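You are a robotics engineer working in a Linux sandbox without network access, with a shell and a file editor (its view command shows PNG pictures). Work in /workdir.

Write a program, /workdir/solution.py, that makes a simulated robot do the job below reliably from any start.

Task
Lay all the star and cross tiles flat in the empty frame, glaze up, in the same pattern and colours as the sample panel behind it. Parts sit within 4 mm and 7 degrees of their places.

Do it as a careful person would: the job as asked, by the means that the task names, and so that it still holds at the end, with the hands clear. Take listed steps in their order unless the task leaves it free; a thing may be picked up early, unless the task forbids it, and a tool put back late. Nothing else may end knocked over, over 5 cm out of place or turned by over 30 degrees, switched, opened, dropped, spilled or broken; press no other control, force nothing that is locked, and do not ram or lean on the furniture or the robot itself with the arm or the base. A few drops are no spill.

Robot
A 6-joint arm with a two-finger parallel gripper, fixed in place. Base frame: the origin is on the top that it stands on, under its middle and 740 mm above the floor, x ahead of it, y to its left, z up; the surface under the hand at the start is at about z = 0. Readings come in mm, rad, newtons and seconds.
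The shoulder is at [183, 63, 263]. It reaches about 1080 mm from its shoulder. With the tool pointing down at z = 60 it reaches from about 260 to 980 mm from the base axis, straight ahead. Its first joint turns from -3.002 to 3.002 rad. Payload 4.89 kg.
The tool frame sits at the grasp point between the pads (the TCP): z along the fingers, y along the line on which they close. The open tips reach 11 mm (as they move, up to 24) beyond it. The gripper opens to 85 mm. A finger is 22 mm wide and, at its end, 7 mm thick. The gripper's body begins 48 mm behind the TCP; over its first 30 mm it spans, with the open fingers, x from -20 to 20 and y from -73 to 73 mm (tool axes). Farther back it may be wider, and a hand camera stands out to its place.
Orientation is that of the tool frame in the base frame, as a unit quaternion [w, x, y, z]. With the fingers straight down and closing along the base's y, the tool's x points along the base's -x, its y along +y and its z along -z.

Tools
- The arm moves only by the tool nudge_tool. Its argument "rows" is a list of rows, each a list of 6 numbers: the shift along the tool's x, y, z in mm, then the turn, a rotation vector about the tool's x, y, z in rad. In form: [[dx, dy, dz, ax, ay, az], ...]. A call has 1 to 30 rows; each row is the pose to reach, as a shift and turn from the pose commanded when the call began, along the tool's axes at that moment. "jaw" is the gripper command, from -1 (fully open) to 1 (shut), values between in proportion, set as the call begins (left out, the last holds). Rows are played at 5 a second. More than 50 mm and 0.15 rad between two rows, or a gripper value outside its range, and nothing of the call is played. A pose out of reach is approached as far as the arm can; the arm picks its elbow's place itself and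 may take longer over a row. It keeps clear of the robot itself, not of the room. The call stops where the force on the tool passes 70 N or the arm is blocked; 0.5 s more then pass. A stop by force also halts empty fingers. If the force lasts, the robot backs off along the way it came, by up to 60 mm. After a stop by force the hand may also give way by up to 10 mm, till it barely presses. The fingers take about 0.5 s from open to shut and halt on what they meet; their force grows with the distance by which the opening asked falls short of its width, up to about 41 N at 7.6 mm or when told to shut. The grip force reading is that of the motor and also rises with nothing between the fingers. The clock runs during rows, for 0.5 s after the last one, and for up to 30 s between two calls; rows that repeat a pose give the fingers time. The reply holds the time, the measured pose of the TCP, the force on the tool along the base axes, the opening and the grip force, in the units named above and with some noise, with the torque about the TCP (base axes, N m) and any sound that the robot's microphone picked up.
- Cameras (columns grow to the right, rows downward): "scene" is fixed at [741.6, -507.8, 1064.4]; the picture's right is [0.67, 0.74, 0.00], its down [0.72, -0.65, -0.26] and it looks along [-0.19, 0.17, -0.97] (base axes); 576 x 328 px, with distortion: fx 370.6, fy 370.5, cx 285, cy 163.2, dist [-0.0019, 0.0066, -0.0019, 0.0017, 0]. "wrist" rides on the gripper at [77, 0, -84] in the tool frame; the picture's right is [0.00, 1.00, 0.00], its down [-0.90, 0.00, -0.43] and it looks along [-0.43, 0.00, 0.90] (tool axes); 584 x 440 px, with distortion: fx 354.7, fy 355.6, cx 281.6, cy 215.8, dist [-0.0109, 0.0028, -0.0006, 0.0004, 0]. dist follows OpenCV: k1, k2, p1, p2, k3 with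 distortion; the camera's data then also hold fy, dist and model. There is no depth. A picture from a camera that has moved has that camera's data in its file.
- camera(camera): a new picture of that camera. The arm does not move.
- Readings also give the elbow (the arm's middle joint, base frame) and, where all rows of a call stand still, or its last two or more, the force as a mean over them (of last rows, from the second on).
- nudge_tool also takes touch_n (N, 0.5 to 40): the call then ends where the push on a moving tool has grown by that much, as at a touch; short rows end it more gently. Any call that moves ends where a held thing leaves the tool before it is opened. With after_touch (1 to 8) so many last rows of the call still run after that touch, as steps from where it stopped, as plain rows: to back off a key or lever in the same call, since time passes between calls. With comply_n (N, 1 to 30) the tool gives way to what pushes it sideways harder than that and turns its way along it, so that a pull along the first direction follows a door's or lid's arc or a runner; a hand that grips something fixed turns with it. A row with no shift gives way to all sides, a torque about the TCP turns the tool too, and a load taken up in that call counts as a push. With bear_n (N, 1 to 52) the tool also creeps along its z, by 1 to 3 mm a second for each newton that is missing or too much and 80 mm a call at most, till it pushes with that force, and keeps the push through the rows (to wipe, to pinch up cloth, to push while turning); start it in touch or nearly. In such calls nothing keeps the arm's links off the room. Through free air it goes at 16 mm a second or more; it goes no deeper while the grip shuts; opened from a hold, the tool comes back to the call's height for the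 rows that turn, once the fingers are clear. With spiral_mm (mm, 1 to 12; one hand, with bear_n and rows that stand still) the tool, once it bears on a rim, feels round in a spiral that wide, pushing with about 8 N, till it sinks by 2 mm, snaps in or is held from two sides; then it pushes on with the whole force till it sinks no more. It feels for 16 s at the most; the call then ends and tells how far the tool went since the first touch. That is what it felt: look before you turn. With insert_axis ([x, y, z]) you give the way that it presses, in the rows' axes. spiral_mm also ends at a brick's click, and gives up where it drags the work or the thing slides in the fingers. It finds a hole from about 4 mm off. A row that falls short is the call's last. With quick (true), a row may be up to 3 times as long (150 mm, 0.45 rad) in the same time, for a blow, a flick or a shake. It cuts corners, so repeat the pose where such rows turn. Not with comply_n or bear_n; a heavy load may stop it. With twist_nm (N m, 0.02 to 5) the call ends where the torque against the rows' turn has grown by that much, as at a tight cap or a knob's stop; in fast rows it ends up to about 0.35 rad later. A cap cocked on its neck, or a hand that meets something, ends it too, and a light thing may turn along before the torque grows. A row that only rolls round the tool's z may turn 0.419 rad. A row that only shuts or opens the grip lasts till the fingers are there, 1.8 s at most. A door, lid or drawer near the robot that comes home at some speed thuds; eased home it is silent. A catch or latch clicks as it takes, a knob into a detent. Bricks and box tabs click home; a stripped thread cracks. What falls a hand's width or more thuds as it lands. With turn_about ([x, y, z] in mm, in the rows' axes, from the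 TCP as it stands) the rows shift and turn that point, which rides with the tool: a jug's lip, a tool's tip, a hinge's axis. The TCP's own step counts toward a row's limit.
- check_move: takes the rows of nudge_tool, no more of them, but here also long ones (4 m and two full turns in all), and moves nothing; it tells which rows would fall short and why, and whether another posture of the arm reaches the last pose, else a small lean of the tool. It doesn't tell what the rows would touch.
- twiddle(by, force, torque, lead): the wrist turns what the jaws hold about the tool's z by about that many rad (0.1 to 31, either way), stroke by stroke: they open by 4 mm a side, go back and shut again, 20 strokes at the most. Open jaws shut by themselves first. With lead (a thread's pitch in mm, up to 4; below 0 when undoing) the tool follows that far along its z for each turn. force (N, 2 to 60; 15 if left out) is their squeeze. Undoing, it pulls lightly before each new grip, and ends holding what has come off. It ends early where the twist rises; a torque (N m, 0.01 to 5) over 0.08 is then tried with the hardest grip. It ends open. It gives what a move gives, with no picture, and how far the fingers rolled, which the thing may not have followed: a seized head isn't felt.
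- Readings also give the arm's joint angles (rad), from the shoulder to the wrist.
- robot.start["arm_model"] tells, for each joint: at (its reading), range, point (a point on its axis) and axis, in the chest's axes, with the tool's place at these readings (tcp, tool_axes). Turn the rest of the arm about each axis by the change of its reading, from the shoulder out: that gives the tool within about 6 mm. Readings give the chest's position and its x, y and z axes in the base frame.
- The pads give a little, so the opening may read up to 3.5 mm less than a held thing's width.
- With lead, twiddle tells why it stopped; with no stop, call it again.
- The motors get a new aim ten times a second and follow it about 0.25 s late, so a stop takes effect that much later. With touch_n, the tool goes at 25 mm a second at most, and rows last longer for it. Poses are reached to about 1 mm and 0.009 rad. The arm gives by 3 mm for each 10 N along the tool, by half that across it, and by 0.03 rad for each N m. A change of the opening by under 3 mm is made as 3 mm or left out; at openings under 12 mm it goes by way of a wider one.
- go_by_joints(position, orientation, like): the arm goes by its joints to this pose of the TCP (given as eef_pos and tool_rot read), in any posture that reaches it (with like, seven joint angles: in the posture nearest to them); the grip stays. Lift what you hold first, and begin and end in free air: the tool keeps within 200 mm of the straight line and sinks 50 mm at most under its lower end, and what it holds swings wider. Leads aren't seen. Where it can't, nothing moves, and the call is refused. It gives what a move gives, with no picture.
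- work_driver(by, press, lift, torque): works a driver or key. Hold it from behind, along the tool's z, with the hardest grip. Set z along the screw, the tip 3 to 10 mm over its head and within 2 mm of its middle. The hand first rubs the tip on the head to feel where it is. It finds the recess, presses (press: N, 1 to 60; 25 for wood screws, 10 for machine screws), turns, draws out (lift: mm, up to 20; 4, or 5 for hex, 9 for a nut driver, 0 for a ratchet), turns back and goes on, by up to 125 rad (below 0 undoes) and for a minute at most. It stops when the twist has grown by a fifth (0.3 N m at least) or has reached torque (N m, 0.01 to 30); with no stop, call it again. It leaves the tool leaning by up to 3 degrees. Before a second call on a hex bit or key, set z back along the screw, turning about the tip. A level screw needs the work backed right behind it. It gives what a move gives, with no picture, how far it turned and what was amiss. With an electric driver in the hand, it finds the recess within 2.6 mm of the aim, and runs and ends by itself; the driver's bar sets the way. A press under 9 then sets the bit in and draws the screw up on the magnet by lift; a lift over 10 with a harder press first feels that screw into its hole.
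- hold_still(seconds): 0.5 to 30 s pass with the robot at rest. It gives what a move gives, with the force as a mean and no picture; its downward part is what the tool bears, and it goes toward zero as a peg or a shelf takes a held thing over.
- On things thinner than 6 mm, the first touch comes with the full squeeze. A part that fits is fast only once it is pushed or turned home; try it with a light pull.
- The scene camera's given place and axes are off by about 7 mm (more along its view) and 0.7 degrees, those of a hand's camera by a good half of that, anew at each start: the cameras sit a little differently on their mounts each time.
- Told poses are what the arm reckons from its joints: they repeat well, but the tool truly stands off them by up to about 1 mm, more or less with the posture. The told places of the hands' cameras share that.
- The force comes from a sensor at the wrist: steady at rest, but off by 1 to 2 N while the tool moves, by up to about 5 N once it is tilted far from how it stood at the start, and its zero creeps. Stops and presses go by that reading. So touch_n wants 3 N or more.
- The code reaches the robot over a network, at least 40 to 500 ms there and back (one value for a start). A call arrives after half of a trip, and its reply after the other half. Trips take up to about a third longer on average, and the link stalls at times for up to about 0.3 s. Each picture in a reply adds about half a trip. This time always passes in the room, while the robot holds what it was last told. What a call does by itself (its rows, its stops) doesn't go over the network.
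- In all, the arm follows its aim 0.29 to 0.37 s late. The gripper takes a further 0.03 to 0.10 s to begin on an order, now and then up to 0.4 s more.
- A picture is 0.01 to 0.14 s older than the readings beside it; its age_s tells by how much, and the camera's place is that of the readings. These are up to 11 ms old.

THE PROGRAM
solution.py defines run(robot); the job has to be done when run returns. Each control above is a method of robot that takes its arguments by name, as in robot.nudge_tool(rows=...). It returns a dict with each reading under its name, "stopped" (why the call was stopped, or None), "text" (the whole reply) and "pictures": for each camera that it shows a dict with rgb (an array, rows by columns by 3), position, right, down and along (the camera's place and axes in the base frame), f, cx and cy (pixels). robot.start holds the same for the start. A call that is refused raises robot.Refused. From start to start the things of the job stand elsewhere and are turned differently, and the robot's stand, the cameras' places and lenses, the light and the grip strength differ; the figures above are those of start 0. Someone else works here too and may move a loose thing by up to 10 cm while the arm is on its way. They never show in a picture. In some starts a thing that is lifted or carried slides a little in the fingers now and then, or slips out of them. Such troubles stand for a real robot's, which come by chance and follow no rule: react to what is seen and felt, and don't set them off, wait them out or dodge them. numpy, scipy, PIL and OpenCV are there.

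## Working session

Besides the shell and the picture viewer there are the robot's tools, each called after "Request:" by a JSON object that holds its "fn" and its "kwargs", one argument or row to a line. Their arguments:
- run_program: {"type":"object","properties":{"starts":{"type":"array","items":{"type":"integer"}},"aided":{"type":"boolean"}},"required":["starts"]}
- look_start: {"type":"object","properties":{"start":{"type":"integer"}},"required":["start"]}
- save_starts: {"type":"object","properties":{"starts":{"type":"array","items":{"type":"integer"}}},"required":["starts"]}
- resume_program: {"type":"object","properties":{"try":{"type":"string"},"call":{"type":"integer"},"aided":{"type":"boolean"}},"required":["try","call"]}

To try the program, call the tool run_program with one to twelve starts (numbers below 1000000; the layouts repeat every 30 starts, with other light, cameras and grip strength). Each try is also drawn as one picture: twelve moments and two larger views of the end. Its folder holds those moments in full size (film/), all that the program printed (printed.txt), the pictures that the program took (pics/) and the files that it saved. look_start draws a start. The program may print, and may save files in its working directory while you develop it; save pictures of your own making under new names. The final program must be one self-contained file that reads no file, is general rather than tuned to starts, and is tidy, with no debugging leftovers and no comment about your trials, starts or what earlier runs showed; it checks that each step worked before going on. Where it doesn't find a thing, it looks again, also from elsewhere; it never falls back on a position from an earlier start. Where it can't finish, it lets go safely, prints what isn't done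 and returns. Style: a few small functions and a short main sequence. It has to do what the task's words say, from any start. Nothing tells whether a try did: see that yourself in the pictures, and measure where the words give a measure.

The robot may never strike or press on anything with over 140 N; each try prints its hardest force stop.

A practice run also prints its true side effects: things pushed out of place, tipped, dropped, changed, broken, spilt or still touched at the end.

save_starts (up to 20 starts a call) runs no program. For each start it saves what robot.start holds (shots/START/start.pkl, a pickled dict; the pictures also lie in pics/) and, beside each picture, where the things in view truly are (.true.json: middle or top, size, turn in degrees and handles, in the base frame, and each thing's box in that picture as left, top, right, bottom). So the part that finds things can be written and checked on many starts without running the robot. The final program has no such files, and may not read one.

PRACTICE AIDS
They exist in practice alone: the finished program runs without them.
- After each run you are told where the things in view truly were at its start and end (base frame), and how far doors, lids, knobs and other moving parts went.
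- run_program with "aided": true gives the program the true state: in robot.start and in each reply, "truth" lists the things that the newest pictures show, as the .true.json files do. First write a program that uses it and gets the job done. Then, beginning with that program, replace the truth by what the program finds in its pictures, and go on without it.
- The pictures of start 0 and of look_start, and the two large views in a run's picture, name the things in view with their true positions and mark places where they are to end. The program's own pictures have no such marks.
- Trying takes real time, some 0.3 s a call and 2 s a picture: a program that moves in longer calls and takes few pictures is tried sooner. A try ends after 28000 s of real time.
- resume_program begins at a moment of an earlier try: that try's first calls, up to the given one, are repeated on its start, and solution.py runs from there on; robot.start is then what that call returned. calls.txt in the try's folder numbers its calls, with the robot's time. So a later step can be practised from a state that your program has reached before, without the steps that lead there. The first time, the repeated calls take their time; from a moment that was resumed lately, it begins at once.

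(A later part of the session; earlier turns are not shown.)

```bash
cd /workdir && cat src/p3_arm.py src/dev_tail.py build.sh my/replay.py
```

```text
# ---------------------------------------------------------------- the arm

SHOULDER_AXIS = np.array([60.0, 0.0, 263.0])
UPPER_ARM, FOREARM, WRIST_OFFSET, WRIST_LINK, HAND = 425.0, 392.0, 134.0, 100.0, 242.0
SPAN, ROLL_LIMIT = (150.0, 800.0), 2.88    # shoulder to wrist; last joint
OWN_BODY = [((-125, -245, 60), (152, 115, 102)), ((-10, -70, 0), (130, 70, 330))]
OPEN = 85.0


class Stuck(Exception):
    """The job can't go on."""


def hand_pose(yaw, tilt=0.0):
    """Fingers down, camera looking along yaw; a positive tilt turns the fingers toward the camera's side."""
    return level(yaw=yaw) @ pose(turn=(0, np.pi + tilt, 0))


def tip_reach(opening):
    """How far the fingertips stand beyond the TCP."""
    return np.interp(opening, [21, 34, 43, 55, 68, 77, 85], [24.1, 23.2, 22.1, 19.7, 16.7, 13.9, 11.0])


def finger_points(opening):
    """Points on the lower ends of the fingers, in the tool's axes."""
    profile = [(0, 0), (7.5, 0), (0, 10), (10, 10), (0, 20), (15, 20)]
    return np.array([[x, side * (opening / 2 + out), tip_reach(opening) - up]
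                     for side in (-1, 1) for x in (-11, -4, 4, 11) for out, up in profile])


def hand_bodies(opening):
    """Convex bodies that cover the hand in the wrist picture, in the tool's axes."""
    y, z = opening / 2, tip_reach(opening)
    pad = [(12, y - 0.5, z + 0.5), (12, y + 9, z + 0.5), (12, y - 0.5, z - 40), (14, y + 17, z - 20)]
    links = [(15, y + 2, z - 32), (17, y + 20, z - 22), (20, 0, -58), (20, y / 2 + 55, -45)]
    return [[(front * x, side * y, z) for x, y, z in body for front in (-1, 1)]
            for body in (pad, links) for side in (-1, 1)]


def wrist_axes(positions, fingers):
    """For tool positions and finger directions: the wrist, the shoulder's axis and the wrist link's."""
    wrist = positions - HAND * fingers
    x, y = (wrist - SHOULDER_AXIS)[:, :2].T
    swing = np.arctan2(y, x) - np.arcsin(np.minimum(WRIST_OFFSET / np.hypot(x, y), 1))
    side = np.c_[-np.sin(swing), np.cos(swing), 0 * swing]
    link = np.cross(fingers, side)
    return wrist, side, link / norm(link, axis=1, keepdims=True)


def roll_of(tools):
    """The last joint's angle at these tool poses."""
    link = wrist_axes(tools[:, :3, 3], tools[:, :3, 2])[2]
    return np.arctan2((link * tools[:, :3, 1]).sum(1),
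                      -(link * tools[:, :3, 0]).sum(1))


def arm_balls(tools):
    """Balls that cover arm and hand at these tool poses, and how far the joints are from their ends."""
    wrist, side, link = wrist_axes(tools[:, :3, 3], tools[:, :3, 2])
    ahead, up = np.cross(side, [0, 0, 1]), np.array([0, 0, 1])
    far_end = wrist - WRIST_LINK * link - WRIST_OFFSET * side
    out, high = ((far_end - SHOULDER_AXIS) * ahead).sum(1), far_end[:, 2] - SHOULDER_AXIS[2]
    span = np.hypot(out, high)
    lean = np.arctan2(out, high) - np.arccos(np.clip(
        (UPPER_ARM ** 2 + span ** 2 - FOREARM ** 2) / (2 * UPPER_ARM * span), -1, 1))
    elbow = SHOULDER_AXIS + UPPER_ARM * (np.sin(lean)[:, None] * ahead + np.cos(lean)[:, None] * up)

    def on_tool(*point):
        return tools[:, :3, :3] @ point + tools[:, :3, 3]

    rods = [((SHOULDER_AXIS + elbow) / 2 + 138 * side, elbow + 138 * side, 55, 5),
            (elbow + 20 * side, elbow + 147 * side, 58, 3), (elbow + 7 * side, far_end + 7 * side, 42, 10),
            (far_end - 13 * side, far_end + 134 * side, 44, 5), (wrist - 110 * link, wrist + 10 * link, 44, 4),
            (on_tool(0, 0, -HAND - 20), on_tool(0, 0, -95), 43, 5), (on_tool(50, 0, -100), on_tool(80, 0, -95), 26, 2),
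            (on_tool(0, -50, -55), on_tool(0, 50, -55), 25, 4), (on_tool(0, -40, -10), on_tool(0, 40, -10), 16, 4)]
    centres = np.stack([a + s * (b - a) for a, b, _, n in rods for s in np.linspace(0, 1, n)], 1)
    radii = np.array([radius for _, _, radius, n in rods for _ in range(n)])
    spare = np.min([span - SPAN[0], SPAN[1] - span, out - 60, 300 * (ROLL_LIMIT - abs(roll_of(tools))),
                    300 * (np.cos(0.9) - np.sin(0.2) - abs((tools[:, :3, 2] * side).sum(1))) + 100], 0)
    return centres, radii, spare


def box_gap(points, low, high):
    beyond = np.maximum(np.subtract(low, points), points - np.array(high))
    return norm(np.maximum(beyond, 0), axis=-1) + np.minimum(beyond.max(-1), 0)


def clearance(tools, panels):
    """The room that the arm has at each tool pose; below zero where it has none or can't reach.

    The sample leans on a stand, and the table ends at a wall behind that.
    """
    tools = np.asarray(tools)
    centres, radii, spare = arm_balls(tools)
    gaps = [box_gap(centres, *box) - radii for box in OWN_BODY]
    gaps.append(np.where(np.arange(len(radii)) < len(radii) - 8, centres[..., 2] - radii - 15, np.inf))
    for panel in panels:
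        on_table = apply(inv(level(*panel[:2, 3], 0, heading(panel))), centres)
        gaps += [box_gap(apply(inv(panel), centres), (-140, -100, -30), (140, 100, 0)) - radii,
                 box_gap(on_table, (-152, -72, 0), (152, 115, 28)) - radii,
                 box_gap(on_table, (-140, 20, 0), (140, 115, 160)) - radii,
                 190 - on_table[..., 1] - radii]
    return np.minimum(np.min(gaps, (0, 2)), np.where(spare > 0, 15 + spare, spare))


def path(start, goal, step):
    """Evenly spaced tool poses along a straight line, rolling the way the last joint allows."""
    ends = np.array([start, goal])
    rolls = roll_of(ends)

    def at(s):
        def blend(pair):
            return np.outer(1 - s, pair[0]) + np.outer(s, pair[1])

        position, z, roll = blend(ends[:, :3, 3]), blend(ends[:, :3, 2]), blend(rolls)
        z /= norm(z, axis=1, keepdims=True)
        link = wrist_axes(position, z)[2]
        x = -np.cos(roll) * link - np.sin(roll) * np.cross(z, link)
        tools = np.tile(np.eye(4), (len(s), 1, 1))
        tools[:, :3] = np.stack([x, np.cross(z, x), z, position], 2)
        return tools

    fine = np.linspace(0, 1, 41)
    tools = at(fine)
    turns = Rotation.from_matrix(tools[:, :3, :3])
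    effort = np.maximum(norm(np.diff(tools[:, :3, 3], axis=0), axis=1) / step,
                        (turns[:-1].inv() * turns[1:]).magnitude() / 0.13)
    effort = np.r_[0, np.cumsum(effort + 1e-9)]
    return list(at(np.interp(np.linspace(0, effort[-1], int(effort[-1]) + 2)[1:], effort, fine)))


class Arm:
    """Moves the hand and takes its pictures."""

    def __init__(self, robot):
        self.robot, self.mount, self.panels, self.hub = robot, np.eye(4), [], None
        self.read(robot.start)
        self.camera = inv(self.tool) @ told_pose(robot.start["pictures"]["wrist"])

    def read(self, reply):
        self.tool = pose(reply["eef_pos"], Rotation.from_quat(np.roll(reply["tool_rot"], -1)).as_rotvec())
        self.opening, self.stopped = reply["opening"], reply["stopped"]

    def look(self):
        picture = self.robot.camera(camera="wrist")["pictures"]["wrist"]
        self.tool = told_pose(picture) @ inv(self.camera)
        return View(picture, self.mount, [apply(self.tool, body) for body in hand_bodies(self.opening)])

    def rows(self, tools):
        return [difference(self.tool, tool).tolist() for tool in tools]

    def follow(self, tools, opening=None, **options):
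        """Plays tool poses; False where the robot stopped on the way."""
        if opening is not None:
            options["jaw"] = float(np.clip(1 - 2 * opening / OPEN, -1, 1))
        while tools:
            part = 30 if len(tools) <= 30 and all(norm(row[3:]) < 2.8 for row in self.rows(tools)) else 20
            if norm(self.rows(tools[:1])[0][:3]) > 49 or norm(self.rows(tools[:1])[0][3:]) > 0.148:
                tools = path(self.tool, tools[0], 40) + tools[1:]
            self.read(self.robot.nudge_tool(rows=self.rows(tools[:part]), **options))
            if self.stopped:
                return False
            tools = tools[part:]
        return True

    def route(self, goal, height):
        """The shortest clear way to a pose that crosses the table with the TCP at this height or above."""
        def up(T, z):
            return raised(T, max(0, z - T[2, 3]))

        ways = []
        for z in (height, height + 50, 260):
            a, b = up(self.tool, z), up(goal, z)
            ways.append([a, b, goal])
            if self.hub is not None:
                for T in (a, b):
                    middle = level(*self.hub[:2], max(z, min(a[2, 3], b[2, 3]))) @ hand_pose(heading(T) + np.pi)
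                    ways.append([a, middle, b, goal])
        wanted = min(25, *clearance([self.tool, goal], self.panels)) - 3
        best = None
        for way in ways:
            stops = [self.tool] + way
            tools = [T for a, b in zip(stops, stops[1:]) if norm(difference(a, b)) > 1e-6 for T in path(a, b, 42)]
            room = clearance(tools or [goal], self.panels).min()
            if room >= wanted:
                return tools
            if best is None or room > best[0]:
                best = room, tools
        return best[1] if best[0] > 5 else None

    def travel(self, goal, height=70, opening=None):
        """Goes to a pose through free air; True once it is there."""
        tools = self.route(goal, height)
        if tools is None or not self.follow(tools or [goal], opening):
            return False
        return norm(difference(self.tool, goal)[:3]) < 10

    def can_reach(self, *tools):
        return "would fall short" not in self.robot.check_move(rows=self.rows(tools))

    def settle(self, goal, within=0.6, **options):
        """Works off what a move has left over."""
        for _ in range(4):
            off = difference(self.tool, goal)
            if norm(off[:2]) < within and abs(off[2]) < within and norm(off[3:]) < within / 50:
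                return True
            if not self.follow(path(self.tool, goal, 20), **options):
                return False
        return True

    def lower(self, goal, slow=10.0, force=4.0):
        """Goes down to a pose, the last part slowly; False where it touched something first."""
        near = raised(goal, min(slow, max(self.tool[2, 3] - goal[2, 3], 0)))
        return self.follow(path(self.tool, near, 5) + path(near, goal, 2.0), touch_n=force)

    def grip(self, opening):
        self.follow([self.tool] * 3, opening)

    def rise(self, dz, opening=None):
        """Goes straight up, after the fingers have moved if an opening is given."""
        wait = [] if opening is None else [self.tool] * 4
        return self.follow(wait + [raised(self.tool, min(dz, 6))] + path(raised(self.tool, min(dz, 6)), raised(self.tool, dz), 20), opening)

    def aim(self, point, distance, direction=(0, 0, -1), yaws=np.arange(0, 360, 30) * DEG):
        """Brings a point into the upper middle of the wrist picture and returns that view, or None."""
        lens = self.camera @ self.mount
        ray = lens[:3, :3] @ [0, -0.1, 1]
        tools = []
        for yaw in yaws:
            for tilt in np.array([-35, -20, -5, 10, 20, 35, 50]) * DEG:
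                tool = hand_pose(yaw, tilt)
                tool[:3, 3] = point - tool[:3, :3] @ (lens[:3, 3] + distance * ray)
                tools.append(tool)
        tools = np.array(tools)
        room = clearance(tools, self.panels)
        askew = np.arccos(np.clip(tools[:, :3, :3] @ ray @ direction / norm(ray) / norm(direction), -1, 1))
        cost = askew / 0.25 + abs(roll_of(tools) - roll_of(self.tool[None])) + np.maximum(50 - room, 0) / 10
        usable = (room > 20) & (tools[:, 2, 3] > 75)
        for k in [k for k in np.argsort(cost) if usable[k]][:3]:
            if self.travel(tools[k], opening=OPEN):
                return self.look()
        return None




# ======== development only
import pickle as _pk, time as _tm, traceback as _tb, builtins as _bi
np.set_printoptions(suppress=True, precision=1, linewidth=200)
_S = {"n": 0, "t": 0, "arm": None, "bench": None}
def _d(t):
    if t is None: return "None"
    return f"{t.kind}@{t.pose[:3,3]} y{heading(t.pose)/DEG:.1f} s{slope(t.pose)/DEG:.1f}"
def _log(*a): print(f"[{_S['n']} {_S['t']:.0f}s]", *a)
class _Rec:
    def __init__(s, r): s.r, s.start, s.Refused, s.calls = r, r.start, r.Refused, []
    def __getattr__(s, name):
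        def f(**k):
            out = getattr(s.r, name)(**k); _S["n"] += 1; _S["t"] = out.get("time_s", _S["t"])
            s.calls.append((name, k, {a: b for a, b in out.items() if a != "truth"}))
            if out.get("stopped"): _log("STOP", out["stopped"][:110], out["eef_pos"], out["ft_force"], out["opening"])
            for line in out["text"].split("\n"):
                if any(w in line for w in ("sound", "leant", "fell short", "fall short", "heard", "thud")): _log("TEXT", line[:200])
            return out
        return f
def _wrap(name, show):
    g = globals(); f = g[name]
    def w(*a, **k):
        r = f(*a, **k)
        try: show(r, *a, **k)
        except Exception: _tb.print_exc()
        return r
    g[name] = w
def _state(b):
    out = []
    for k in range(len(b.pattern)):
        c = sorted(b.tiles, key=lambda t: b.offset(t, k)[0])[:1]
        if c and b.offset(c[0], k)[0] < 15: d, a = b.offset(c[0], k); out.append(f"{k}:{d:.1f}/{a/DEG:.1f}")
    return " ".join(out)
_wrap("calibrate", lambda r, *a: _log("calib", difference(np.eye(4), r[0]) * [1, 1, 1, 1e3, 1e3, 1e3], r[1][:3, 3], round(heading(r[1]) / DEG, 2), round(r[2], 2), len(a[0])))
_wrap("read_sample", lambda r, arm, b: _log("sample", difference(b.frame, arm.panels[0]) * [1, 1, 1, 57.3, 57.3, 57.3], [p.kind for p in b.pattern[12:]]))
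_wrap("survey", lambda r, arm, b: _log("survey", len(b.tiles), dict(b.missing())))
_wrap("look_for", lambda r, arm, b, p: _log("LOOK_FOR", p, dict(b.missing()), [_d(t) for t in b.spare_tiles() if norm((t.pose[:3, 3] - p)[:2]) < 150]))
_wrap("pick", lambda r, arm, b, t, p: _log("pick", _d(t), "FAILED" if r is None else f"cost {r[0].cost:.1f} w {r[0].width} got {arm.opening} tilt {slope(r[0].tool)/DEG:.0f} direct {r[0].direct}"))
_wrap("feel_held", lambda r, arm, v, h: _log("  held", "NONE" if r is None else difference(h.pose, r.pose) * [1, 1, 1, 57.3, 57.3, 57.3], arm.opening))
_wrap("lay", lambda r, arm, b, h, w, i: r is None or _log("  LAY FAILED", i, arm.opening))
_wrap("set_aside", lambda r, arm, b, h, w: _log("  set aside", _d(b.tiles[-1])))
_wrap("move_tile", lambda r, arm, b, t, i: _log("  ->", i, "OPEN" if i in b.open_places() else "ok", _state(b)))
_wrap("inspect", lambda r, arm, b: _log("inspect", b.open_places(), _state(b)))
_run = run
def run(robot):
    rec = _Rec(robot); t0 = _tm.time()
    try: _run(rec)
    finally:
        _log("real", round(_tm.time() - t0), "cpu", round(_tm.process_time()))
        if not getattr(robot, "replay", False): _pk.dump((robot.start, rec.calls), open("rec.pkl", "wb"))
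#!/bin/bash
cd /workdir/src
cat p1_things.py p2_vision.py p3_arm.py p4_job.py > /workdir/solution.py
[ "$1" = final ] || cat dev_tail.py >> /workdir/solution.py
"""Replays a recorded run: python3 replay.py runs/NNN [source]; import for use."""
import pickle,sys,types
class Refused(Exception): pass
class End(BaseException): pass
class Fake:
    replay=True; Refused=Refused
    def __init__(s,d,upto=None):
        s.start,s.calls=pickle.load(open(d+'/rec.pkl','rb')); s.i=0; s.upto=upto or len(s.calls)
    def __getattr__(s,name):
        def f(**k):
            if s.i>=s.upto or s.calls[s.i][0]!=name: raise End(s.i)
            s.i+=1; return s.calls[s.i-1][2]
        return f
def load(src):
    m=types.ModuleType('sol'); exec(compile(open(src).read(),src,'exec'),m.__dict__); return m
def state(d,upto,src=None,quiet=True):
    """(module, arm, bench) at the moment the program asks for call upto+1"""
    m=load(src or d+'/solution.py')
    if quiet: m._log=lambda *a:None
    try: m.run(Fake(d,upto))
    except End as e:
        tb=e.__traceback__; L={}
        while tb:
            L.update(tb.tb_frame.f_locals); tb=tb.tb_next
        return m,L
    return m,None
```

```bash
cd /workdir && cat src/p4_job.py
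```

```text
# ---------------------------------------------------------------- the table as last seen

class Bench:
    """Where the frame and the tiles are, and which tile belongs where."""

    def __init__(self, frame):
        self.frame, self.tiles, self.pattern = frame, [], []

    def place(self, index):
        kind, local = self.pattern[index]
        return Tile(kind, raised(self.frame @ local, LAID))

    def in_frame(self, point, margin=0.0):
        return bool((abs(apply(inv(self.frame), point)[:2]) < OUTSIDE[2] + margin).all())

    def move_frame(self, frame):
        shift = frame @ inv(self.frame)
        self.tiles = [Tile(t.kind, shift @ t.pose) if self.in_frame(middle_of(t)) else t for t in self.tiles]
        self.frame = frame

    def offset(self, tile, index):
        """How far a tile is from a place of the pattern: (distance, angle)."""
        place = self.place(index)
        if tile.kind != place.kind:
            return np.inf, np.inf
        nearest = min((T for T in turns_of(place)), key=lambda T: norm(difference(T, tile.pose)[3:]))
        return norm(middle_of(tile) - middle_of(place)), norm(difference(nearest, tile.pose)[3:])

    def sits(self, tile, index):
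        distance, angle = self.offset(tile, index)
        return distance < 2.8 and angle < 4.5 * DEG

    def open_places(self):
        return [k for k in range(len(self.pattern)) if not any(self.sits(t, k) for t in self.tiles)]

    def spare_tiles(self):
        return [t for t in self.tiles if not any(self.sits(t, k) for k in range(len(self.pattern)))]

    def missing(self):
        return Counter(place.kind for place in self.pattern) - Counter(tile.kind for tile in self.tiles)

    def forget(self, tile):
        self.tiles = [t for t in self.tiles if t is not tile]

    def solids(self, near):
        """(outline, height) of what stands near a point."""
        (a, b), (c, d) = INSIDE[2], OUTSIDE[2]
        parts = [(INSIDE, FLOOR)] + [(rectangle(c, (d - b) / 2) + [0, s * (b + d) / 2], RIM) for s in (-1, 1)] \
            + [(rectangle((c - a) / 2, d) + [s * (a + c) / 2, 0], RIM) for s in (-1, 1)]
        solids = [(turned(part, heading(self.frame)) + self.frame[:2, 3], z) for part, z in parts]
        solids = solids if self.in_frame(near, 90) else []
        outlines = [outline_of(t) for t in self.tiles if norm((middle_of(t) - near)[:2]) < 125]
        return solids + [(outline[:, :2], outline[:, 2].max()) for outline in outlines]

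    def refine(self, views, tile, reaches=(5, 3, 2, 1, 1)):
        """Fits a tile to the views, as lying flat on table or bed unless it clearly doesn't."""
        free, free_quality = fit_tile(views, tile, FREE, reaches)
        height = LAID if self.in_frame(middle_of(free)) else THICK
        eye, seen = views[0].eye, free.pose[:3, 3]
        below = eye + (seen - eye) * (height - eye[2]) / (seen[2] - eye[2])
        flat, quality = fit_tile(views, Tile(tile.kind, level(*below, heading(free.pose))), FLAT, (2, 1, 1))
        doubt = norm(eye - seen) * (0.025 if tile.kind in ("corner", "edge") else 0.015) / len(views)
        lies_flat = middle_of(free)[2] - height < doubt and slope(free.pose) < (3 + doubt / 2) * DEG
        return (flat, quality) if lies_flat or free_quality < quality - 0.1 else (free, free_quality)

    def recheck(self, view):
        """Follows the known tiles that a view shows well, and forgets those that are gone."""
        kept = []
        for tile in self.tiles:
            distance = norm(view.eye - middle_of(tile))
            if distance > 480 or view.eye[2] < 0.6 * distance or not in_full_view(view, tile, 0.85):
                kept.append(tile)
                continue
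            tile, quality = self.refine([view], tile, (4, 2, 1, 1))
            if quality > 0.6:
                kept.append(tile)
        self.tiles = kept

    def discover(self, view, centre, half, heights=(THICK,), least=0.62):
        """Adds the tiles in a view that aren't known yet."""
        def overlaps(a, b):
            return norm(middle_of(a) - middle_of(b)) < 30 and abs(middle_of(a) - middle_of(b))[2] < 9

        found = []
        for height in heights:
            for _, rough in spot_tiles(view, centre, half, height, least=least):
                if any(t.kind == rough.kind and spread(t.pose, rough.pose) < 8 for t in self.tiles):
                    continue
                tile, quality = self.refine([view], rough)
                if tile.kind in STARS and glaze_of(view, tile.pose) != tile.kind:
                    continue
                if quality > 0.7 and THICK - 1 < middle_of(tile)[2] < LAID + 30:
                    found.append((quality ** 2 * len(tile_edges(tile.kind).points) ** 0.3, tile))
        seen = list(self.tiles)
        for _, tile in sorted(found, key=lambda item: -item[0]):
            if not any(overlaps(tile, other) for other in seen):
                seen.append(tile)
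                if in_full_view(view, tile):
                    self.tiles.append(tile)

    def observe(self, view, centre, half, **search):
        if view is None:
            return
        if self.in_frame(centre, 40):
            self.track_frame(view)
        self.recheck(view)
        self.discover(view, centre, half, **search)

    def track_frame(self, view):
        """Follows the frame; False where the view doesn't show it as expected."""
        frame, quality = fit_frame([view], self.frame, False, (4, 2, 1, 1), FLAT * [.3, .3, 1, 1, 1, .05, 1])
        if quality > 0.5:
            self.move_frame(frame)
        return quality > 0.5


def turns_of(tile):
    """The poses in which a tile looks the same."""
    count = SYMMETRY[tile.kind]
    return [tile.pose @ level(yaw=2 * np.pi * k / count) for k in range(count)]


# ---------------------------------------------------------------- taking stock

def glimpse_frame(arm):
    """A rough pose of the frame from either camera, turning the hand on the spot if neither shows it."""
    pictures = list(arm.robot.start["pictures"].values())
    for roll in (None, -1.5, 0.0, 1.5, 2.8, -2.8):
        if roll is not None:
            goal = raised(arm.tool, max(0, 330 - arm.tool[2, 3])) @ level(yaw=roll - roll_of(arm.tool[None])[0])
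            arm.follow(path(arm.tool, goal, 40))
            pictures = [arm.robot.camera(camera=name)["pictures"][name] for name in ("scene", "wrist")]
        score, frame = max((spot_frame(View(picture)) for picture in pictures), key=lambda match: match[0])
        if score > 0.58:
            yield frame


def sample_guesses(frame):
    """The sample leans behind one of the frame's long sides."""
    return [frame @ level(yaw=yaw) @ pose((0, 310, 130), (62 * DEG, 0, 0)) for yaw in (0, np.pi)]


def find_frame(arm):
    """Finds the frame and, from views all round it, how the wrist camera sits on its mount."""
    for frame in glimpse_frame(arm):
        arm.panels, arm.hub = sample_guesses(frame), frame[:3, 3]
        outward = np.arctan2(*frame[1::-1, 3]) - 0.25
        turns = [-2.2, -0.8, 0.8, 2.2] if roll_of(arm.tool[None])[0] > 0 else [2.2, 0.8, -0.8, -2.2]
        views = []
        for turn, distance, lean in zip(turns, (330, 230, 300, 210), (0.1, 0.5, 0.0, 0.4)):
            yaw = outward + turn
            views.append(arm.aim(frame[:3, 3], distance, (lean * np.cos(yaw), lean * np.sin(yaw), -1),
                                 yaw + np.array([-0.3, 0, 0.3])))
            if views[0] is not None and len(views) == 1:
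                score, nearer = spot_frame(views[0])
                frame = nearer if score > 0.6 else frame
        views = [view for view in views if view is not None]
        if len(views) >= 3:
            mount, frame, quality = calibrate(views, frame)
            if quality > 0.75:
                arm.mount = mount
                return frame
    raise Stuck("the empty frame wasn't found")


def read_sample(arm, bench):
    """Finds the sample panel and takes the pattern from it."""
    guesses = sample_guesses(bench.frame)
    scene = View(arm.robot.start["pictures"]["scene"])
    guesses.sort(key=lambda guess: -np.ptp(scene.plan(guess, 100, 5)[0], axis=2).mean())
    for distance, aside in ((340, 0), (400, 0.3), (400, -0.3)):
        for guess in guesses:
            view = arm.aim(guess[:3, 3], distance, guess[:3, :3] @ [aside, -0.2, -1],
                           heading(guess) + np.array([60, 75, 90, 105, 120]) * DEG)
            panel = view and spot_panel(view, guess)
            if panel is None:
                continue
            colours = [glaze_of(view, panel @ place) for place in STAR_PLACES]
            if None not in colours:
                if (panel[:3, 3] - bench.frame[:3, 3]) @ bench.frame[:3, 1] < 0:
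                    bench.frame = bench.frame @ level(yaw=np.pi)
                arm.panels = [panel]
                bench.pattern = CROSS_PLACES + [Tile(*star) for star in zip(colours, STAR_PLACES)]
                return
    raise Stuck("the sample panel wasn't found")


NEAR_ROUND = [(300, 190), (300, -90), (0, 170), (-290, 160), (-290, -90)]
FAR_ROUND = [(0, -230), (280, -260), (450, 50), (280, 330), (-280, 320), (-420, 30), (-250, -260), (0, 0)]


def survey(arm, bench):
    """Looks round the table till every tile of the pattern has been seen."""
    for x, y in NEAR_ROUND + FAR_ROUND:
        if not bench.missing():
            return
        point = apply(bench.frame, (x, y, THICK))
        bench.observe(arm.aim(point, 360), point, 300)


# ---------------------------------------------------------------- gripping

# In the tile's axes: where the pads meet it, the way the camera looks, the width between the pads,
# how far the tips go below the glaze, and how much less this grip is liked than the best.
Grip = namedtuple("Grip", "x y yaw width depth cost")
GRIPS = {
    "cross": [Grip(0, 0, 45, 52.3, 9, 0), Grip(24.5, 0, 0, 21.4, 9, 2), Grip(24.5, 0, 180, 21.4, 9, 4)],
    "edge": [Grip(0, 24.5, 90, 21.4, 9, 0), Grip(0, 24.5, -90, 21.4, 9, 2),
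             Grip(0, 19.8, 0, 37.6, 6, 4), Grip(0, 19.8, 180, 37.6, 6, 4)],
    "corner": [Grip(24.5, 5.85, 0, 9.7, 6, 0), Grip(5.85, 24.5, 90, 9.7, 6, 0),
               Grip(24.5, 5.85, 180, 9.7, 6, 3), Grip(5.85, 24.5, -90, 9.7, 6, 3)],
    **{kind: [Grip(0, 0, 22.5, 68.2, 6, 0)] for kind in STARS}}
TILTS = np.array([0, 10, 20, 30, 38, 45, -10, -18, -26]) * DEG
Plan = namedtuple("Plan", "cost tool width opening direct")
HOVER, CARRY = 50.0, LAID + THICK + 10    # hand above a tile to look; glaze height while carrying


def grip_pose(grip, tilt, depth):
    """The tool's pose on a tile, in the tile's axes; depth is that of the pads' lowest corners."""
    tips = level(grip.x, grip.y, 11 * abs(np.sin(tilt)) - depth) @ hand_pose(grip.yaw * DEG, tilt)
    return tips @ level(z=-tip_reach(grip.width))


def finger_gap(tool, openings, solids):
    """The least sideways gap between the fingers and whatever reaches up to them."""
    points = apply(tool, np.vstack([finger_points(opening) for opening in openings]))
    low = [(outline, points[points[:, 2] < top + 1]) for outline, top in solids]
    return min([distance_outside(outline, p).min() for outline, p in low if len(p)] + [20])


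def finger_lift(tool, openings, solids):
    """How far the tool must stay above a pose for the fingers to clear what is under them."""
    points = apply(tool, np.vstack([finger_points(opening) for opening in openings]))
    heights = [(points[distance_outside(outline, points) < 1.5, 2], top) for outline, top in solids]
    return max([top + 1.3 - z.min() for z, top in heights if len(z)] + [1.3 - points[:, 2].min(), 0])


def room_cost(arm, tools, above):
    """Grows as the arm's room shrinks at tool poses and above them; infinite where there is too little."""
    room = np.minimum(clearance(tools, arm.panels), clearance([raised(T, above) for T in tools], arm.panels))
    return np.where(room > 10, np.maximum(35 - room, 0) / 5, np.inf)


def plan_grips(arm, bench, tile, place):
    """The ways to pick a tile up, best first; a direct one also allows laying it in its place."""
    centre, plans = middle_of(tile), []
    bench.forget(tile)
    others = bench.solids(centre)
    bench.tiles.append(tile)
    itself = [(outline_of(tile)[:, :2], centre[2])]
    for grip in GRIPS[tile.kind]:
        for tilt, depth in [(0, grip.depth), (0, 4)] + [(tilt, 11.5) for tilt in TILTS[1:]]:
            hold = grip_pose(grip, tilt, depth)
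            tools = np.array([T @ hold for T in turns_of(tile)])
            laying = room_cost(arm, [T @ hold for T in turns_of(place)], 25).min() if tilt == 0 else np.inf
            costs = grip.cost + room_cost(arm, tools, HOVER) + min(laying, 15) + abs(tilt) * 6 + 6 * (depth == 4)
            costs += 0.5 * abs(roll_of(tools) - roll_of(arm.tool[None]))
            for tool, cost in zip(tools, costs):
                for play in (12, 7) if cost < np.inf else ():
                    opening = min(grip.width + play, OPEN)
                    gap = min(finger_gap(tool, (grip.width, opening), others), finger_gap(tool, (opening,), itself) + 3)
                    if gap > 1.5:
                        plans.append(Plan(cost + max(5 - gap, 0) * 1.5 + (play < 10), tool, grip.width, opening, laying < 15))
    return sorted(plans, key=lambda plan: plan.cost)


def nearest_like(bench, tile, within):
    alike = [t for t in bench.spare_tiles() if t.kind == tile.kind and spread(t.pose, tile.pose) < within]
    return min(alike, key=lambda t: spread(t.pose, tile.pose), default=None)


def pick(arm, bench, tile, place):
    """Looks at a tile from close by and picks it up.  Returns (plan, tile in the tool's axes) or None."""
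    plans = plan_grips(arm, bench, tile, place)
    if not any(arm.travel(raised(plan.tool, HOVER), opening=OPEN) for plan in plans[:4]):
        return None
    bench.observe(arm.look(), middle_of(tile), 150)
    tile = nearest_like(bench, tile, 25)
    for plan in plan_grips(arm, bench, tile, place)[:12] if tile else ():
        above = raised(plan.tool, 20)
        if norm(difference(arm.tool, above)[3:]) > 0.3 and not arm.travel(raised(plan.tool, HOVER)):
            continue
        if not arm.can_reach(above, plan.tool):
            continue
        arm.follow(path(arm.tool, above, 15) + [above] * 2, plan.opening)
        if arm.settle(above, 1.2) and arm.lower(plan.tool, 20) and arm.settle(plan.tool, 0.9, touch_n=4):
            arm.grip(0)
            if -4.5 < arm.opening - plan.width < (3 if slope(plan.tool) < 0.1 else 9):
                bench.forget(tile)
                return plan, Tile(tile.kind, inv(arm.tool) @ tile.pose)
        arm.rise(HOVER, plan.opening)
        break
    return None


def feel_held(arm, view, held):
    """The held tile's pose in the tool's axes as a view shows it, or None."""
    expected = Tile(held.kind, arm.tool @ held.pose)
    tile, quality = max((fit_tile([view], expected, FREE, reaches) for reaches in ((3, 2, 1, 1), (9, 6, 4, 2, 1, 1))),
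                        key=lambda result: result[1])
    change = difference(expected.pose, tile.pose)
    if norm(change[3:5]) < 3 * DEG and abs(change[2]) < 2.5:
        upright = expected.pose @ level(*change[:2], 0, change[5])
        tile, quality = fit_tile([view], Tile(held.kind, upright), FLAT + [0, 0, 0.15, 0, 0, 0, 0], (2, 1, 1))
    return Tile(held.kind, inv(arm.tool) @ tile.pose) if quality > 0.6 else None


def best_landing(arm, bench, held, width, targets, extra=0.0):
    """Of these poses for the held tile, the best to let go at: (the pose, the tool's pose), or None."""
    tools = np.array([T @ inv(held.pose) for T in targets])
    costs = extra + room_cost(arm, tools, 25) + 0.5 * abs(roll_of(tools) - roll_of(arm.tool[None]))
    options = []
    for k in [k for k in np.argsort(costs) if costs[k] < np.inf][:8]:
        lift = max(1.0, finger_lift(tools[k], (width, width + 8), bench.solids(targets[k][:3, 3])))
        options.append((costs[k] + lift, targets[k], raised(tools[k], lift)))
    return min(options, key=lambda option: option[0])[1:] if options else None


def carry(arm, held, target):
    """Carries the held tile to just above a pose; False where that failed."""
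    hold = inv(held.pose)
    above = raised(target, CARRY - target[2, 3]) @ hold
    return arm.travel(above, above[2, 3])


def holding(arm, width):
    return arm.opening > width / 2 - 2


def lay(arm, bench, held, width, index):
    """Lays the held tile in its place.  Returns the tile as it is held where that can't be done."""
    for _ in range(3):
        landing = best_landing(arm, bench, held, width, turns_of(bench.place(index)))
        if landing is None or not carry(arm, held, landing[0]) or not holding(arm, width):
            return held
        view = arm.look()
        seen = feel_held(arm, view, held)
        if seen is None:
            return held
        held = seen
        outline = outline_of(Tile(held.kind, arm.tool @ held.pose))
        view.hide(np.vstack([outline + [0, 0, 1], outline - [0, 0, THICK]]))
        if not bench.track_frame(view):
            return held
        landing = best_landing(arm, bench, held, width, turns_of(bench.place(index)))
        if landing is None or slope(landing[1]) > 15 * DEG:
            return held
        target, tool = landing
        if norm(difference(arm.tool, tool)[3:]) > 0.3:
            continue
        above = raised(tool, LAID + THICK + 4 - (tool @ held.pose)[2, 3])
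        if arm.settle(above, 0.9) and arm.lower(tool, 20) and arm.settle(tool, 0.6, touch_n=4):
            arm.rise(30, width + 8)
            bench.tiles.append(Tile(held.kind, target))
            return None
        if not holding(arm, width):
            return held
        arm.rise(20)
    return held


def free_spots(bench):
    """Level poses on the bare table among the things of the job, where the arm works at ease."""
    spots = [raised(bench.frame @ level(x, y), THICK) for x in range(-330, 331, 30) for y in range(-200, 171, 30)]
    return [T for T in spots if not bench.in_frame(T[:3, 3], 70) and 340 < norm(T[:2, 3] - SHOULDER_AXIS[:2]) < 830
            and all(norm((middle_of(t) - T[:3, 3])[:2]) > 105 for t in bench.tiles)]


def set_aside(arm, bench, held, width):
    """Puts the held tile down on a free spot of the table, to be picked up afresh."""
    here = arm.tool @ held.pose
    centre = level(*OUTLINE[held.kind].mean(0))
    spots = sorted(free_spots(bench), key=lambda T: spread(T, here))[:40]
    targets = [T @ level(yaw=yaw) @ inv(centre) for T in spots for yaw in np.arange(0, 360, 30) * DEG]
    landing = best_landing(arm, bench, held, width, targets, np.array([spread(T, here) / 100 for T in targets]))
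    if landing is not None and carry(arm, held, landing[0]) and holding(arm, width):
        arm.lower(landing[1], 20)
        bench.tiles.append(Tile(held.kind, arm.tool @ held.pose))
        arm.rise(40, width + 8)
    elif holding(arm, width):
        raise Stuck("no way to put a tile down")


def look_for(arm, bench, point):
    """Looks round a point, also for tiles that lie on top of something."""
    point = np.array([*point[:2], THICK])
    for distance in (260, 200, 330):
        bench.observe(arm.aim(point, distance), point, 220, heights=(THICK, 28, 42), least=0.5)
        if not bench.missing():
            return


# ---------------------------------------------------------------- the job

def next_move(bench, failures):
    """(tile, place index) to go on with: strays in the frame first, then crosses, then the stars between them."""
    moves = []
    for index in bench.open_places():
        place = bench.place(index)
        for tile in bench.spare_tiles():
            if tile.kind == place.kind and failures[index] < 6:
                stray = bench.in_frame(middle_of(tile), 10)
                distance = spread(tile.pose, place.pose)
                moves.append(((not stray, tile.kind in STARS, failures[index] // 2, round(spread(tile.pose, bench.frame)),
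                               distance if stray else -distance), tile, index))
    return min(moves, key=lambda move: move[0])[1:] if moves else (None, None)


def move_tile(arm, bench, tile, index):
    """One try at bringing a tile to its place, and a look at what came of it."""
    picked = pick(arm, bench, tile, bench.place(index))
    if picked is None:
        if bench.missing():
            look_for(arm, bench, middle_of(tile))
        return
    plan, held = picked
    if plan.direct:
        held = lay(arm, bench, held, plan.width, index)
    if held is not None and holding(arm, plan.width):
        set_aside(arm, bench, held, plan.width)
    elif held is None:
        point = middle_of(bench.place(index))
        back = arm.tool[:3, 0] * -15
        arm.travel(level(*(point + back - arm.tool[:3, 3])[:2], 85 - arm.tool[2, 3]) @ arm.tool, opening=OPEN)
        bench.observe(arm.look(), point, 150)
    if bench.missing():
        look_for(arm, bench, arm.tool[:3, 3])


def inspect(arm, bench):
    """Measures the tiles in the frame from two sides."""
    point = raised(bench.frame, LAID)[:3, 3]
    views = [arm.aim(point, 260, (bench.frame[:3, 0] * lean) - [0, 0, 1]) for lean in (0.3, -0.3)]
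    views = [view for view in views if view is not None]
    if not views:
        raise Stuck("the frame can't be looked at")
    bench.track_frame(views[0])
    fits = [bench.refine(views, t, (3, 2, 1, 1)) if bench.in_frame(middle_of(t)) else (t, 1) for t in bench.tiles]
    bench.tiles = [tile for tile, quality in fits if quality > 0.6]


def lay_panel(arm, bench):
    failures = Counter()
    for _ in range(3):
        survey(arm, bench)
        while (move := next_move(bench, failures))[0] is not None:
            move_tile(arm, bench, *move)
            failures[move[1]] += 1
            if bench.missing():
                survey(arm, bench)
        inspect(arm, bench)
        if not bench.open_places():
            return


def run(robot):
    arm, bench = Arm(robot), None
    try:
        bench = Bench(find_frame(arm))
        read_sample(arm, bench)
        lay_panel(arm, bench)
    except (Stuck, robot.Refused) as reason:
        print("Stopped:", reason)
    if bench is None or not bench.pattern:
        print("Not done: no tile was laid.")
    elif bench.open_places():
        print("Not done: tiles not in place:", ", ".join(bench.pattern[k].kind for k in bench.open_places()))
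    else:
        print("All tiles lie in the frame as in the sample.")
```

```bash
cd /workdir && ls runs/006_start0 runs/006_start0/pics | head -120 && sed -n 1,100p runs/006_start0/calls.txt | cut -c1-160
```

```text
runs/006_start0:
calls.txt
film
film.png
pics
printed.txt
solution.py

runs/006_start0/pics:
000_scene.json
000_scene.png
000_wrist.json
000_wrist.png
002_wrist.json
002_wrist.png
005_wrist.json
005_wrist.png
007_wrist.json
007_wrist.png
010_wrist.json
010_wrist.png
014_wrist.json
014_wrist.png
017_wrist.json
017_wrist.png
020_wrist.json
020_wrist.png
022_wrist.json
022_wrist.png
025_wrist.json
025_wrist.png
028_wrist.json
028_wrist.png
031_wrist.json
031_wrist.png
038_wrist.json
038_wrist.png
045_wrist.json
045_wrist.png
048_wrist.json
048_wrist.png
056_wrist.json
056_wrist.png
063_wrist.json
063_wrist.png
073_wrist.json
073_wrist.png
080_wrist.json
080_wrist.png
084_wrist.json
084_wrist.png
091_wrist.json
091_wrist.png
097_wrist.json
097_wrist.png
100_wrist.json
100_wrist.png
108_wrist.json
108_wrist.png
115_wrist.json
115_wrist.png
117_wrist.json
117_wrist.png
120_wrist.json
120_wrist.png
127_wrist.json
127_wrist.png
136_wrist.json
136_wrist.png
138_wrist.json
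138_wrist.png
146_wrist.json
146_wrist.png
153_wrist.json
153_wrist.png
155_wrist.json
155_wrist.png
162_wrist.json
162_wrist.png
169_wrist.json
169_wrist.png
171_wrist.json
171_wrist.png
179_wrist.json
179_wrist.png
189_wrist.json
189_wrist.png
192_wrist.json
192_wrist.png
195_wrist.json
195_wrist.png
198_wrist.json
198_wrist.png
201_wrist.json
201_wrist.png
203_wrist.json
203_wrist.png
210_wrist.json
210_wrist.png
215_wrist.json
215_wrist.png
219_wrist.json
219_wrist.png
222_wrist.json
222_wrist.png
225_wrist.json
225_wrist.png
229_wrist.json
229_wrist.png
232_wrist.json
232_wrist.png
235_wrist.json
235_wrist.png
239_wrist.json
239_wrist.png
242_wrist.json
242_wrist.png
245_wrist.json
245_wrist.png
249_wrist.json
1 3.5 s nudge_tool
2 4.0 s camera
3 7.7 s nudge_tool
4 8.2 s camera
5 11.9 s nudge_tool
6 12.4 s camera
7 16.7 s nudge_tool
8 17.1 s camera
9 22.8 s nudge_tool
10 26.9 s nudge_tool
11 27.5 s camera
12 31.7 s nudge_tool
13 32.2 s camera
14 36.7 s nudge_tool
15 37.2 s camera
16 41.4 s nudge_tool
17 41.9 s camera
18 45.3 s nudge_tool
19 45.9 s camera
20 51.5 s nudge_tool
21 52.0 s camera
22 56.6 s nudge_tool
23 57.2 s camera
24 58.2 s check_move
25 60.9 s nudge_tool
26 64.5 s nudge_tool
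27 66.6 s nudge_tool
28 69.2 s nudge_tool
29 69.7 s camera
30 71.4 s nudge_tool
31 74.7 s nudge_tool
32 77.5 s nudge_tool
33 79.5 s nudge_tool
34 80.2 s camera
35 83.3 s nudge_tool
36 83.9 s camera
37 85.0 s check_move
38 87.1 s nudge_tool
39 90.8 s nudge_tool
40 92.7 s nudge_tool
41 96.3 s nudge_tool
42 96.9 s camera
43 99.1 s nudge_tool
44 103.4 s nudge_tool
45 106.1 s nudge_tool
46 110.3 s nudge_tool
47 110.9 s camera
48 111.9 s check_move
49 113.9 s nudge_tool
50 115.3 s nudge_tool
51 118.9 s nudge_tool
52 120.8 s nudge_tool
53 126.0 s nudge_tool
54 130.6 s nudge_tool
55 131.2 s camera
56 132.9 s nudge_tool
57 135.9 s nudge_tool
58 138.6 s nudge_tool
59 140.1 s nudge_tool
60 140.7 s camera
61 146.7 s nudge_tool
62 150.9 s nudge_tool
63 151.5 s camera
64 152.6 s check_move
65 154.7 s nudge_tool
66 158.1 s nudge_tool
67 160.1 s nudge_tool
68 163.7 s nudge_tool
69 164.2 s camera
70 165.9 s nudge_tool
71 169.1 s nudge_tool
72 171.9 s nudge_tool
73 173.3 s nudge_tool
74 173.9 s camera
75 178.6 s nudge_tool
76 179.1 s camera
77 180.3 s check_move
78 182.4 s nudge_tool
79 185.8 s nudge_tool
80 187.8 s nudge_tool
81 193.2 s nudge_tool
82 195.8 s nudge_tool
83 196.3 s camera
84 198.1 s nudge_tool
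85 199.6 s nudge_tool
86 202.8 s nudge_tool
87 205.5 s nudge_tool
88 206.9 s nudge_tool
89 207.5 s camera
90 212.2 s nudge_tool
91 212.8 s camera
92 221.8 s nudge_tool
93 222.3 s camera
94 223.4 s check_move
95 225.4 s nudge_tool
96 229.0 s nudge_tool
97 230.9 s nudge_tool
98 233.7 s nudge_tool
99 234.2 s camera
100 235.9 s nudge_tool
```

View /workdir/runs/006_start0/film.png

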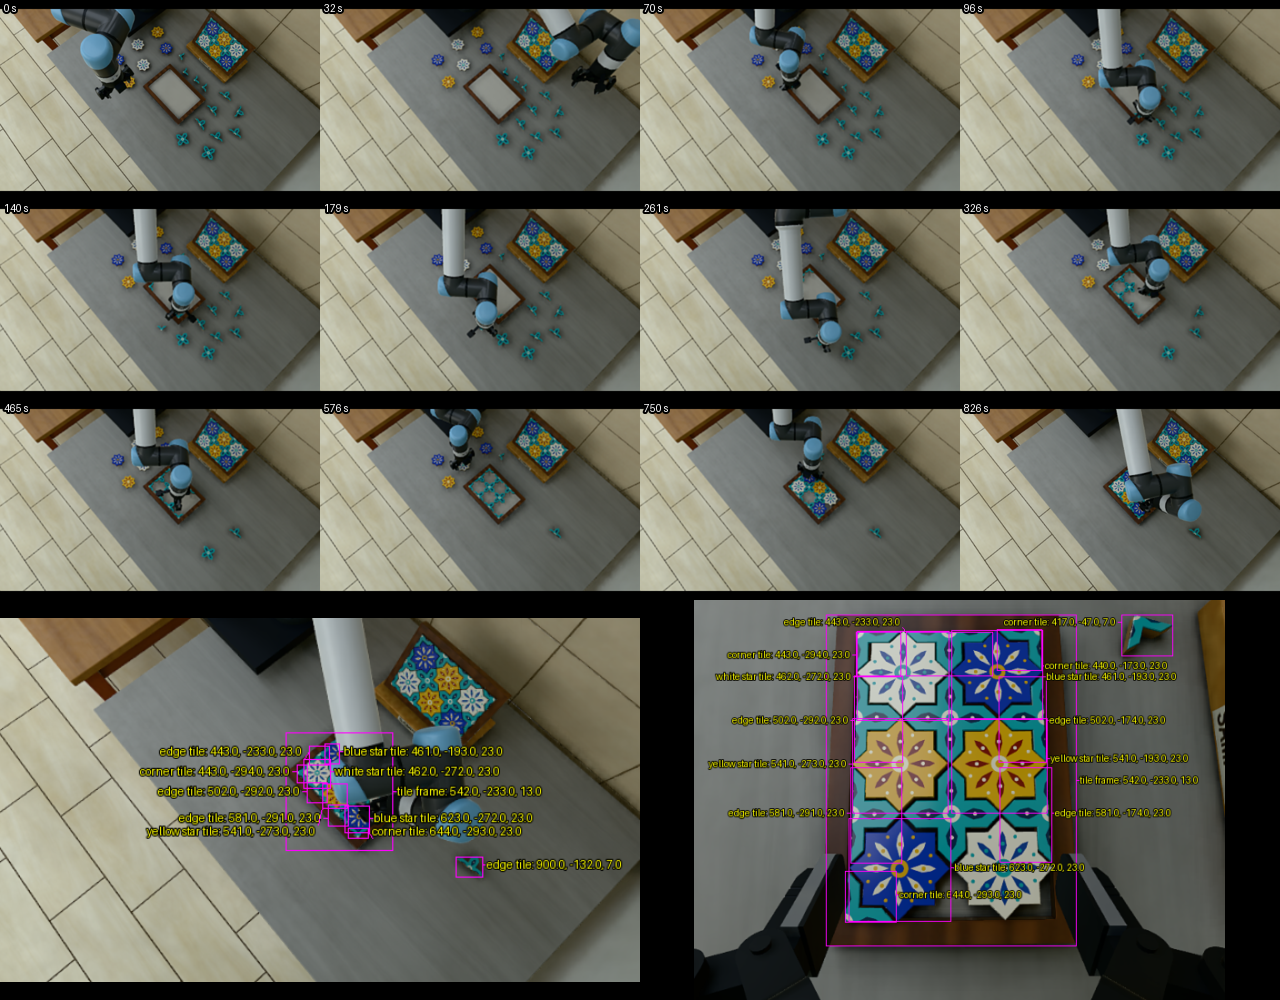

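```bash
cd /workdir && ls runs/006_start0/pics/*wrist.png | wc -l; grep -c camera runs/006_start0/calls.txt; cat runs/006_start0/pics/038_wrist.json; echo; ls -la runs/005_start0 runs/004_start0; cat my/u.py; cat shots/0/pics/*wrist*.true.json | head -c 1500
```

```text
90
89
{"position": [368.7, -305.8, 156.6], "right": [0.0031, 1.0, -0.0051], "down": [0.9044, -0.0006, 0.4267], "along": [0.4267, -0.0059, -0.9044], "f": 354.7, "cx": 281.6, "cy": 215.8, "fy": 355.6, "dist": [-0.0109, 0.0028, -0.0006, 0.0004, 0], "model": "radial", "age_s": 0.033}
runs/004_start0:
total 17276
drwxr-xr-x 4 agent agent     4096 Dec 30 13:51 .
drwxr-xr-x 7 agent agent     4096 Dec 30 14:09 ..
-rw-r--r-- 1 agent agent     3304 Jan  1  1970 calls.txt
drwxr-xr-x 2 agent agent     4096 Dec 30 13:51 film
-rw-r--r-- 1 agent agent  1323670 Jan  1  1970 film.png
-rw-r--r-- 1 agent agent 16318055 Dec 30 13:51 log.pkl
drwxr-xr-x 2 agent agent     4096 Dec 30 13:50 pics
-rw-r--r-- 1 agent agent    18541 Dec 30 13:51 printed.txt
-rw-r--r-- 1 agent agent     3337 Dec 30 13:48 solution.py

runs/005_start0:
total 1400
drwxr-xr-x 4 agent agent    4096 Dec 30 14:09 .
drwxr-xr-x 7 agent agent    4096 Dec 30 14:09 ..
-rw-r--r-- 1 agent agent    1260 Jan  1  1970 calls.txt
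drwxr-xr-x 2 agent agent    4096 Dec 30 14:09 film
-rw-r--r-- 1 agent agent 1350126 Jan  1  1970 film.png
drwxr-xr-x 2 agent agent    4096 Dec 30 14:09 pics
-rw-r--r-- 1 agent agent     625 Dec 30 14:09 printed.txt
-rw-r--r-- 1 agent agent   56470 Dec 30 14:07 solution.py
import cv2, numpy as np, json
def load(path):
    j=json.load(open(path.replace('.png','.json')))
    p={k:(np.array(v,float) if isinstance(v,list) else v) for k,v in j.items()}
    p['rgb']=cv2.imread(path)[:,:,::-1].copy()
    return p
def proj(p,X):
    X=np.asarray(X,float)-p['position']
    z=X@p['along']; x=X@p['right']/z; y=X@p['down']/z
    k1,k2,p1,p2,k3=p['dist']; r=x*x+y*y; s=1+r*(k1+r*(k2+r*k3))
    return np.stack([p['cx']+p['f']*(x*s+2*p1*x*y+p2*(r+2*x*x)),p['cy']+p['fy']*(y*s+p1*(r+2*y*y)+2*p2*x*y)],-1)
def rect(p,c,z,half,res,yaw=0):
    hx,hy=half if hasattr(half,'__len__') else (half,half)
    a=np.arange(-hx,hx+1e-6,res); b=np.arange(hy,-hy-1e-6,-res)
    A,B=np.meshgrid(a,b); co,si=np.cos(np.radians(yaw)),np.sin(np.radians(yaw))
    X=np.stack([c[0]+co*A-si*B,c[1]+si*A+co*B,np.full_like(A,z)],-1)
    uv=proj(p,X).astype(np.float32)
    return cv2.remap(p['rgb'],uv[...,0],uv[...,1],cv2.INTER_CUBIC)
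{"time_s": 0.0, "things": [{"name": "tile frame", "centre": [542.0, -233.0, 13.0], "size": [277.0, 197.0, 25.0], "yaw": 0.0, "tilt": 0, "foot_top_z": [0.0, 25.0], "box": [368, 83, 583, 294]}, {"name": "corner tile", "centre": [417.0, -47.0, 7.0], "size": [37.0, 37.0, 14.0], "yaw": -16.0, "tilt": 0, "foot_top_z": [0.0, 14.0]}, {"name": "corner tile", "centre": [498.0, -92.0, 7.0], "size": [37.0, 37.0, 14.0], "yaw": 12.0, "tilt": 0, "foot_top_z": [0.0, 14.0], "box": [558, 149, 587, 184]}, {"name": "corner tile", "centre": [571.0, -81.0, 7.0], "size": [37.0, 37.0, 14.0], "yaw": 14.0, "tilt": 0, "foot_top_z": [0.0, 14.0], "box": [548, 202, 586, 235]}, {"name": "corner tile", "centre": [634.0, -82.0, 7.0], "size": [37.0, 37.0, 14.0], "yaw": -7.0, "tilt": 0, "foot_top_z": [0.0, 14.0], "box": [530, 245, 571, 271]}, {"name": "edge tile", "centre": [754.0, -231.0, 7.0], "size": [75.0, 38.0, 14.0], "yaw": -10.0, "tilt": 0, "foot_top_z": [0.0, 14.0]}, {"name": "edge tile", "centre": [743.0, -134.0, 7.0], "size": [75.0, 38.0, 14.0], "yaw": -5.0, "tilt": 0, "foot_top_z": [0.0, 14.0], "box": [473, 297, 506, 337]}, {"name": "edge tile", "centre": [732.0, -27.0, 7.0], "size": [75.0, 38.0, 14.0], "yaw": 9.0, "tilt": 0, "foot_top_z": [0.0, 14.0], "box": [545, 294, 580, 336]}, {"name": "edge tile", "centre": [851.0, -218.0, 7.0], "size": [75.0, 38.0, 14.0], "yaw": 17.0, "tilt": 0, "foot_top_z": [0.0, 14.0], "box": [409, 356, 422, 389]}, {"name": "edge tile", "centre": [900.0, -132.0, 7.0], "siz
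```

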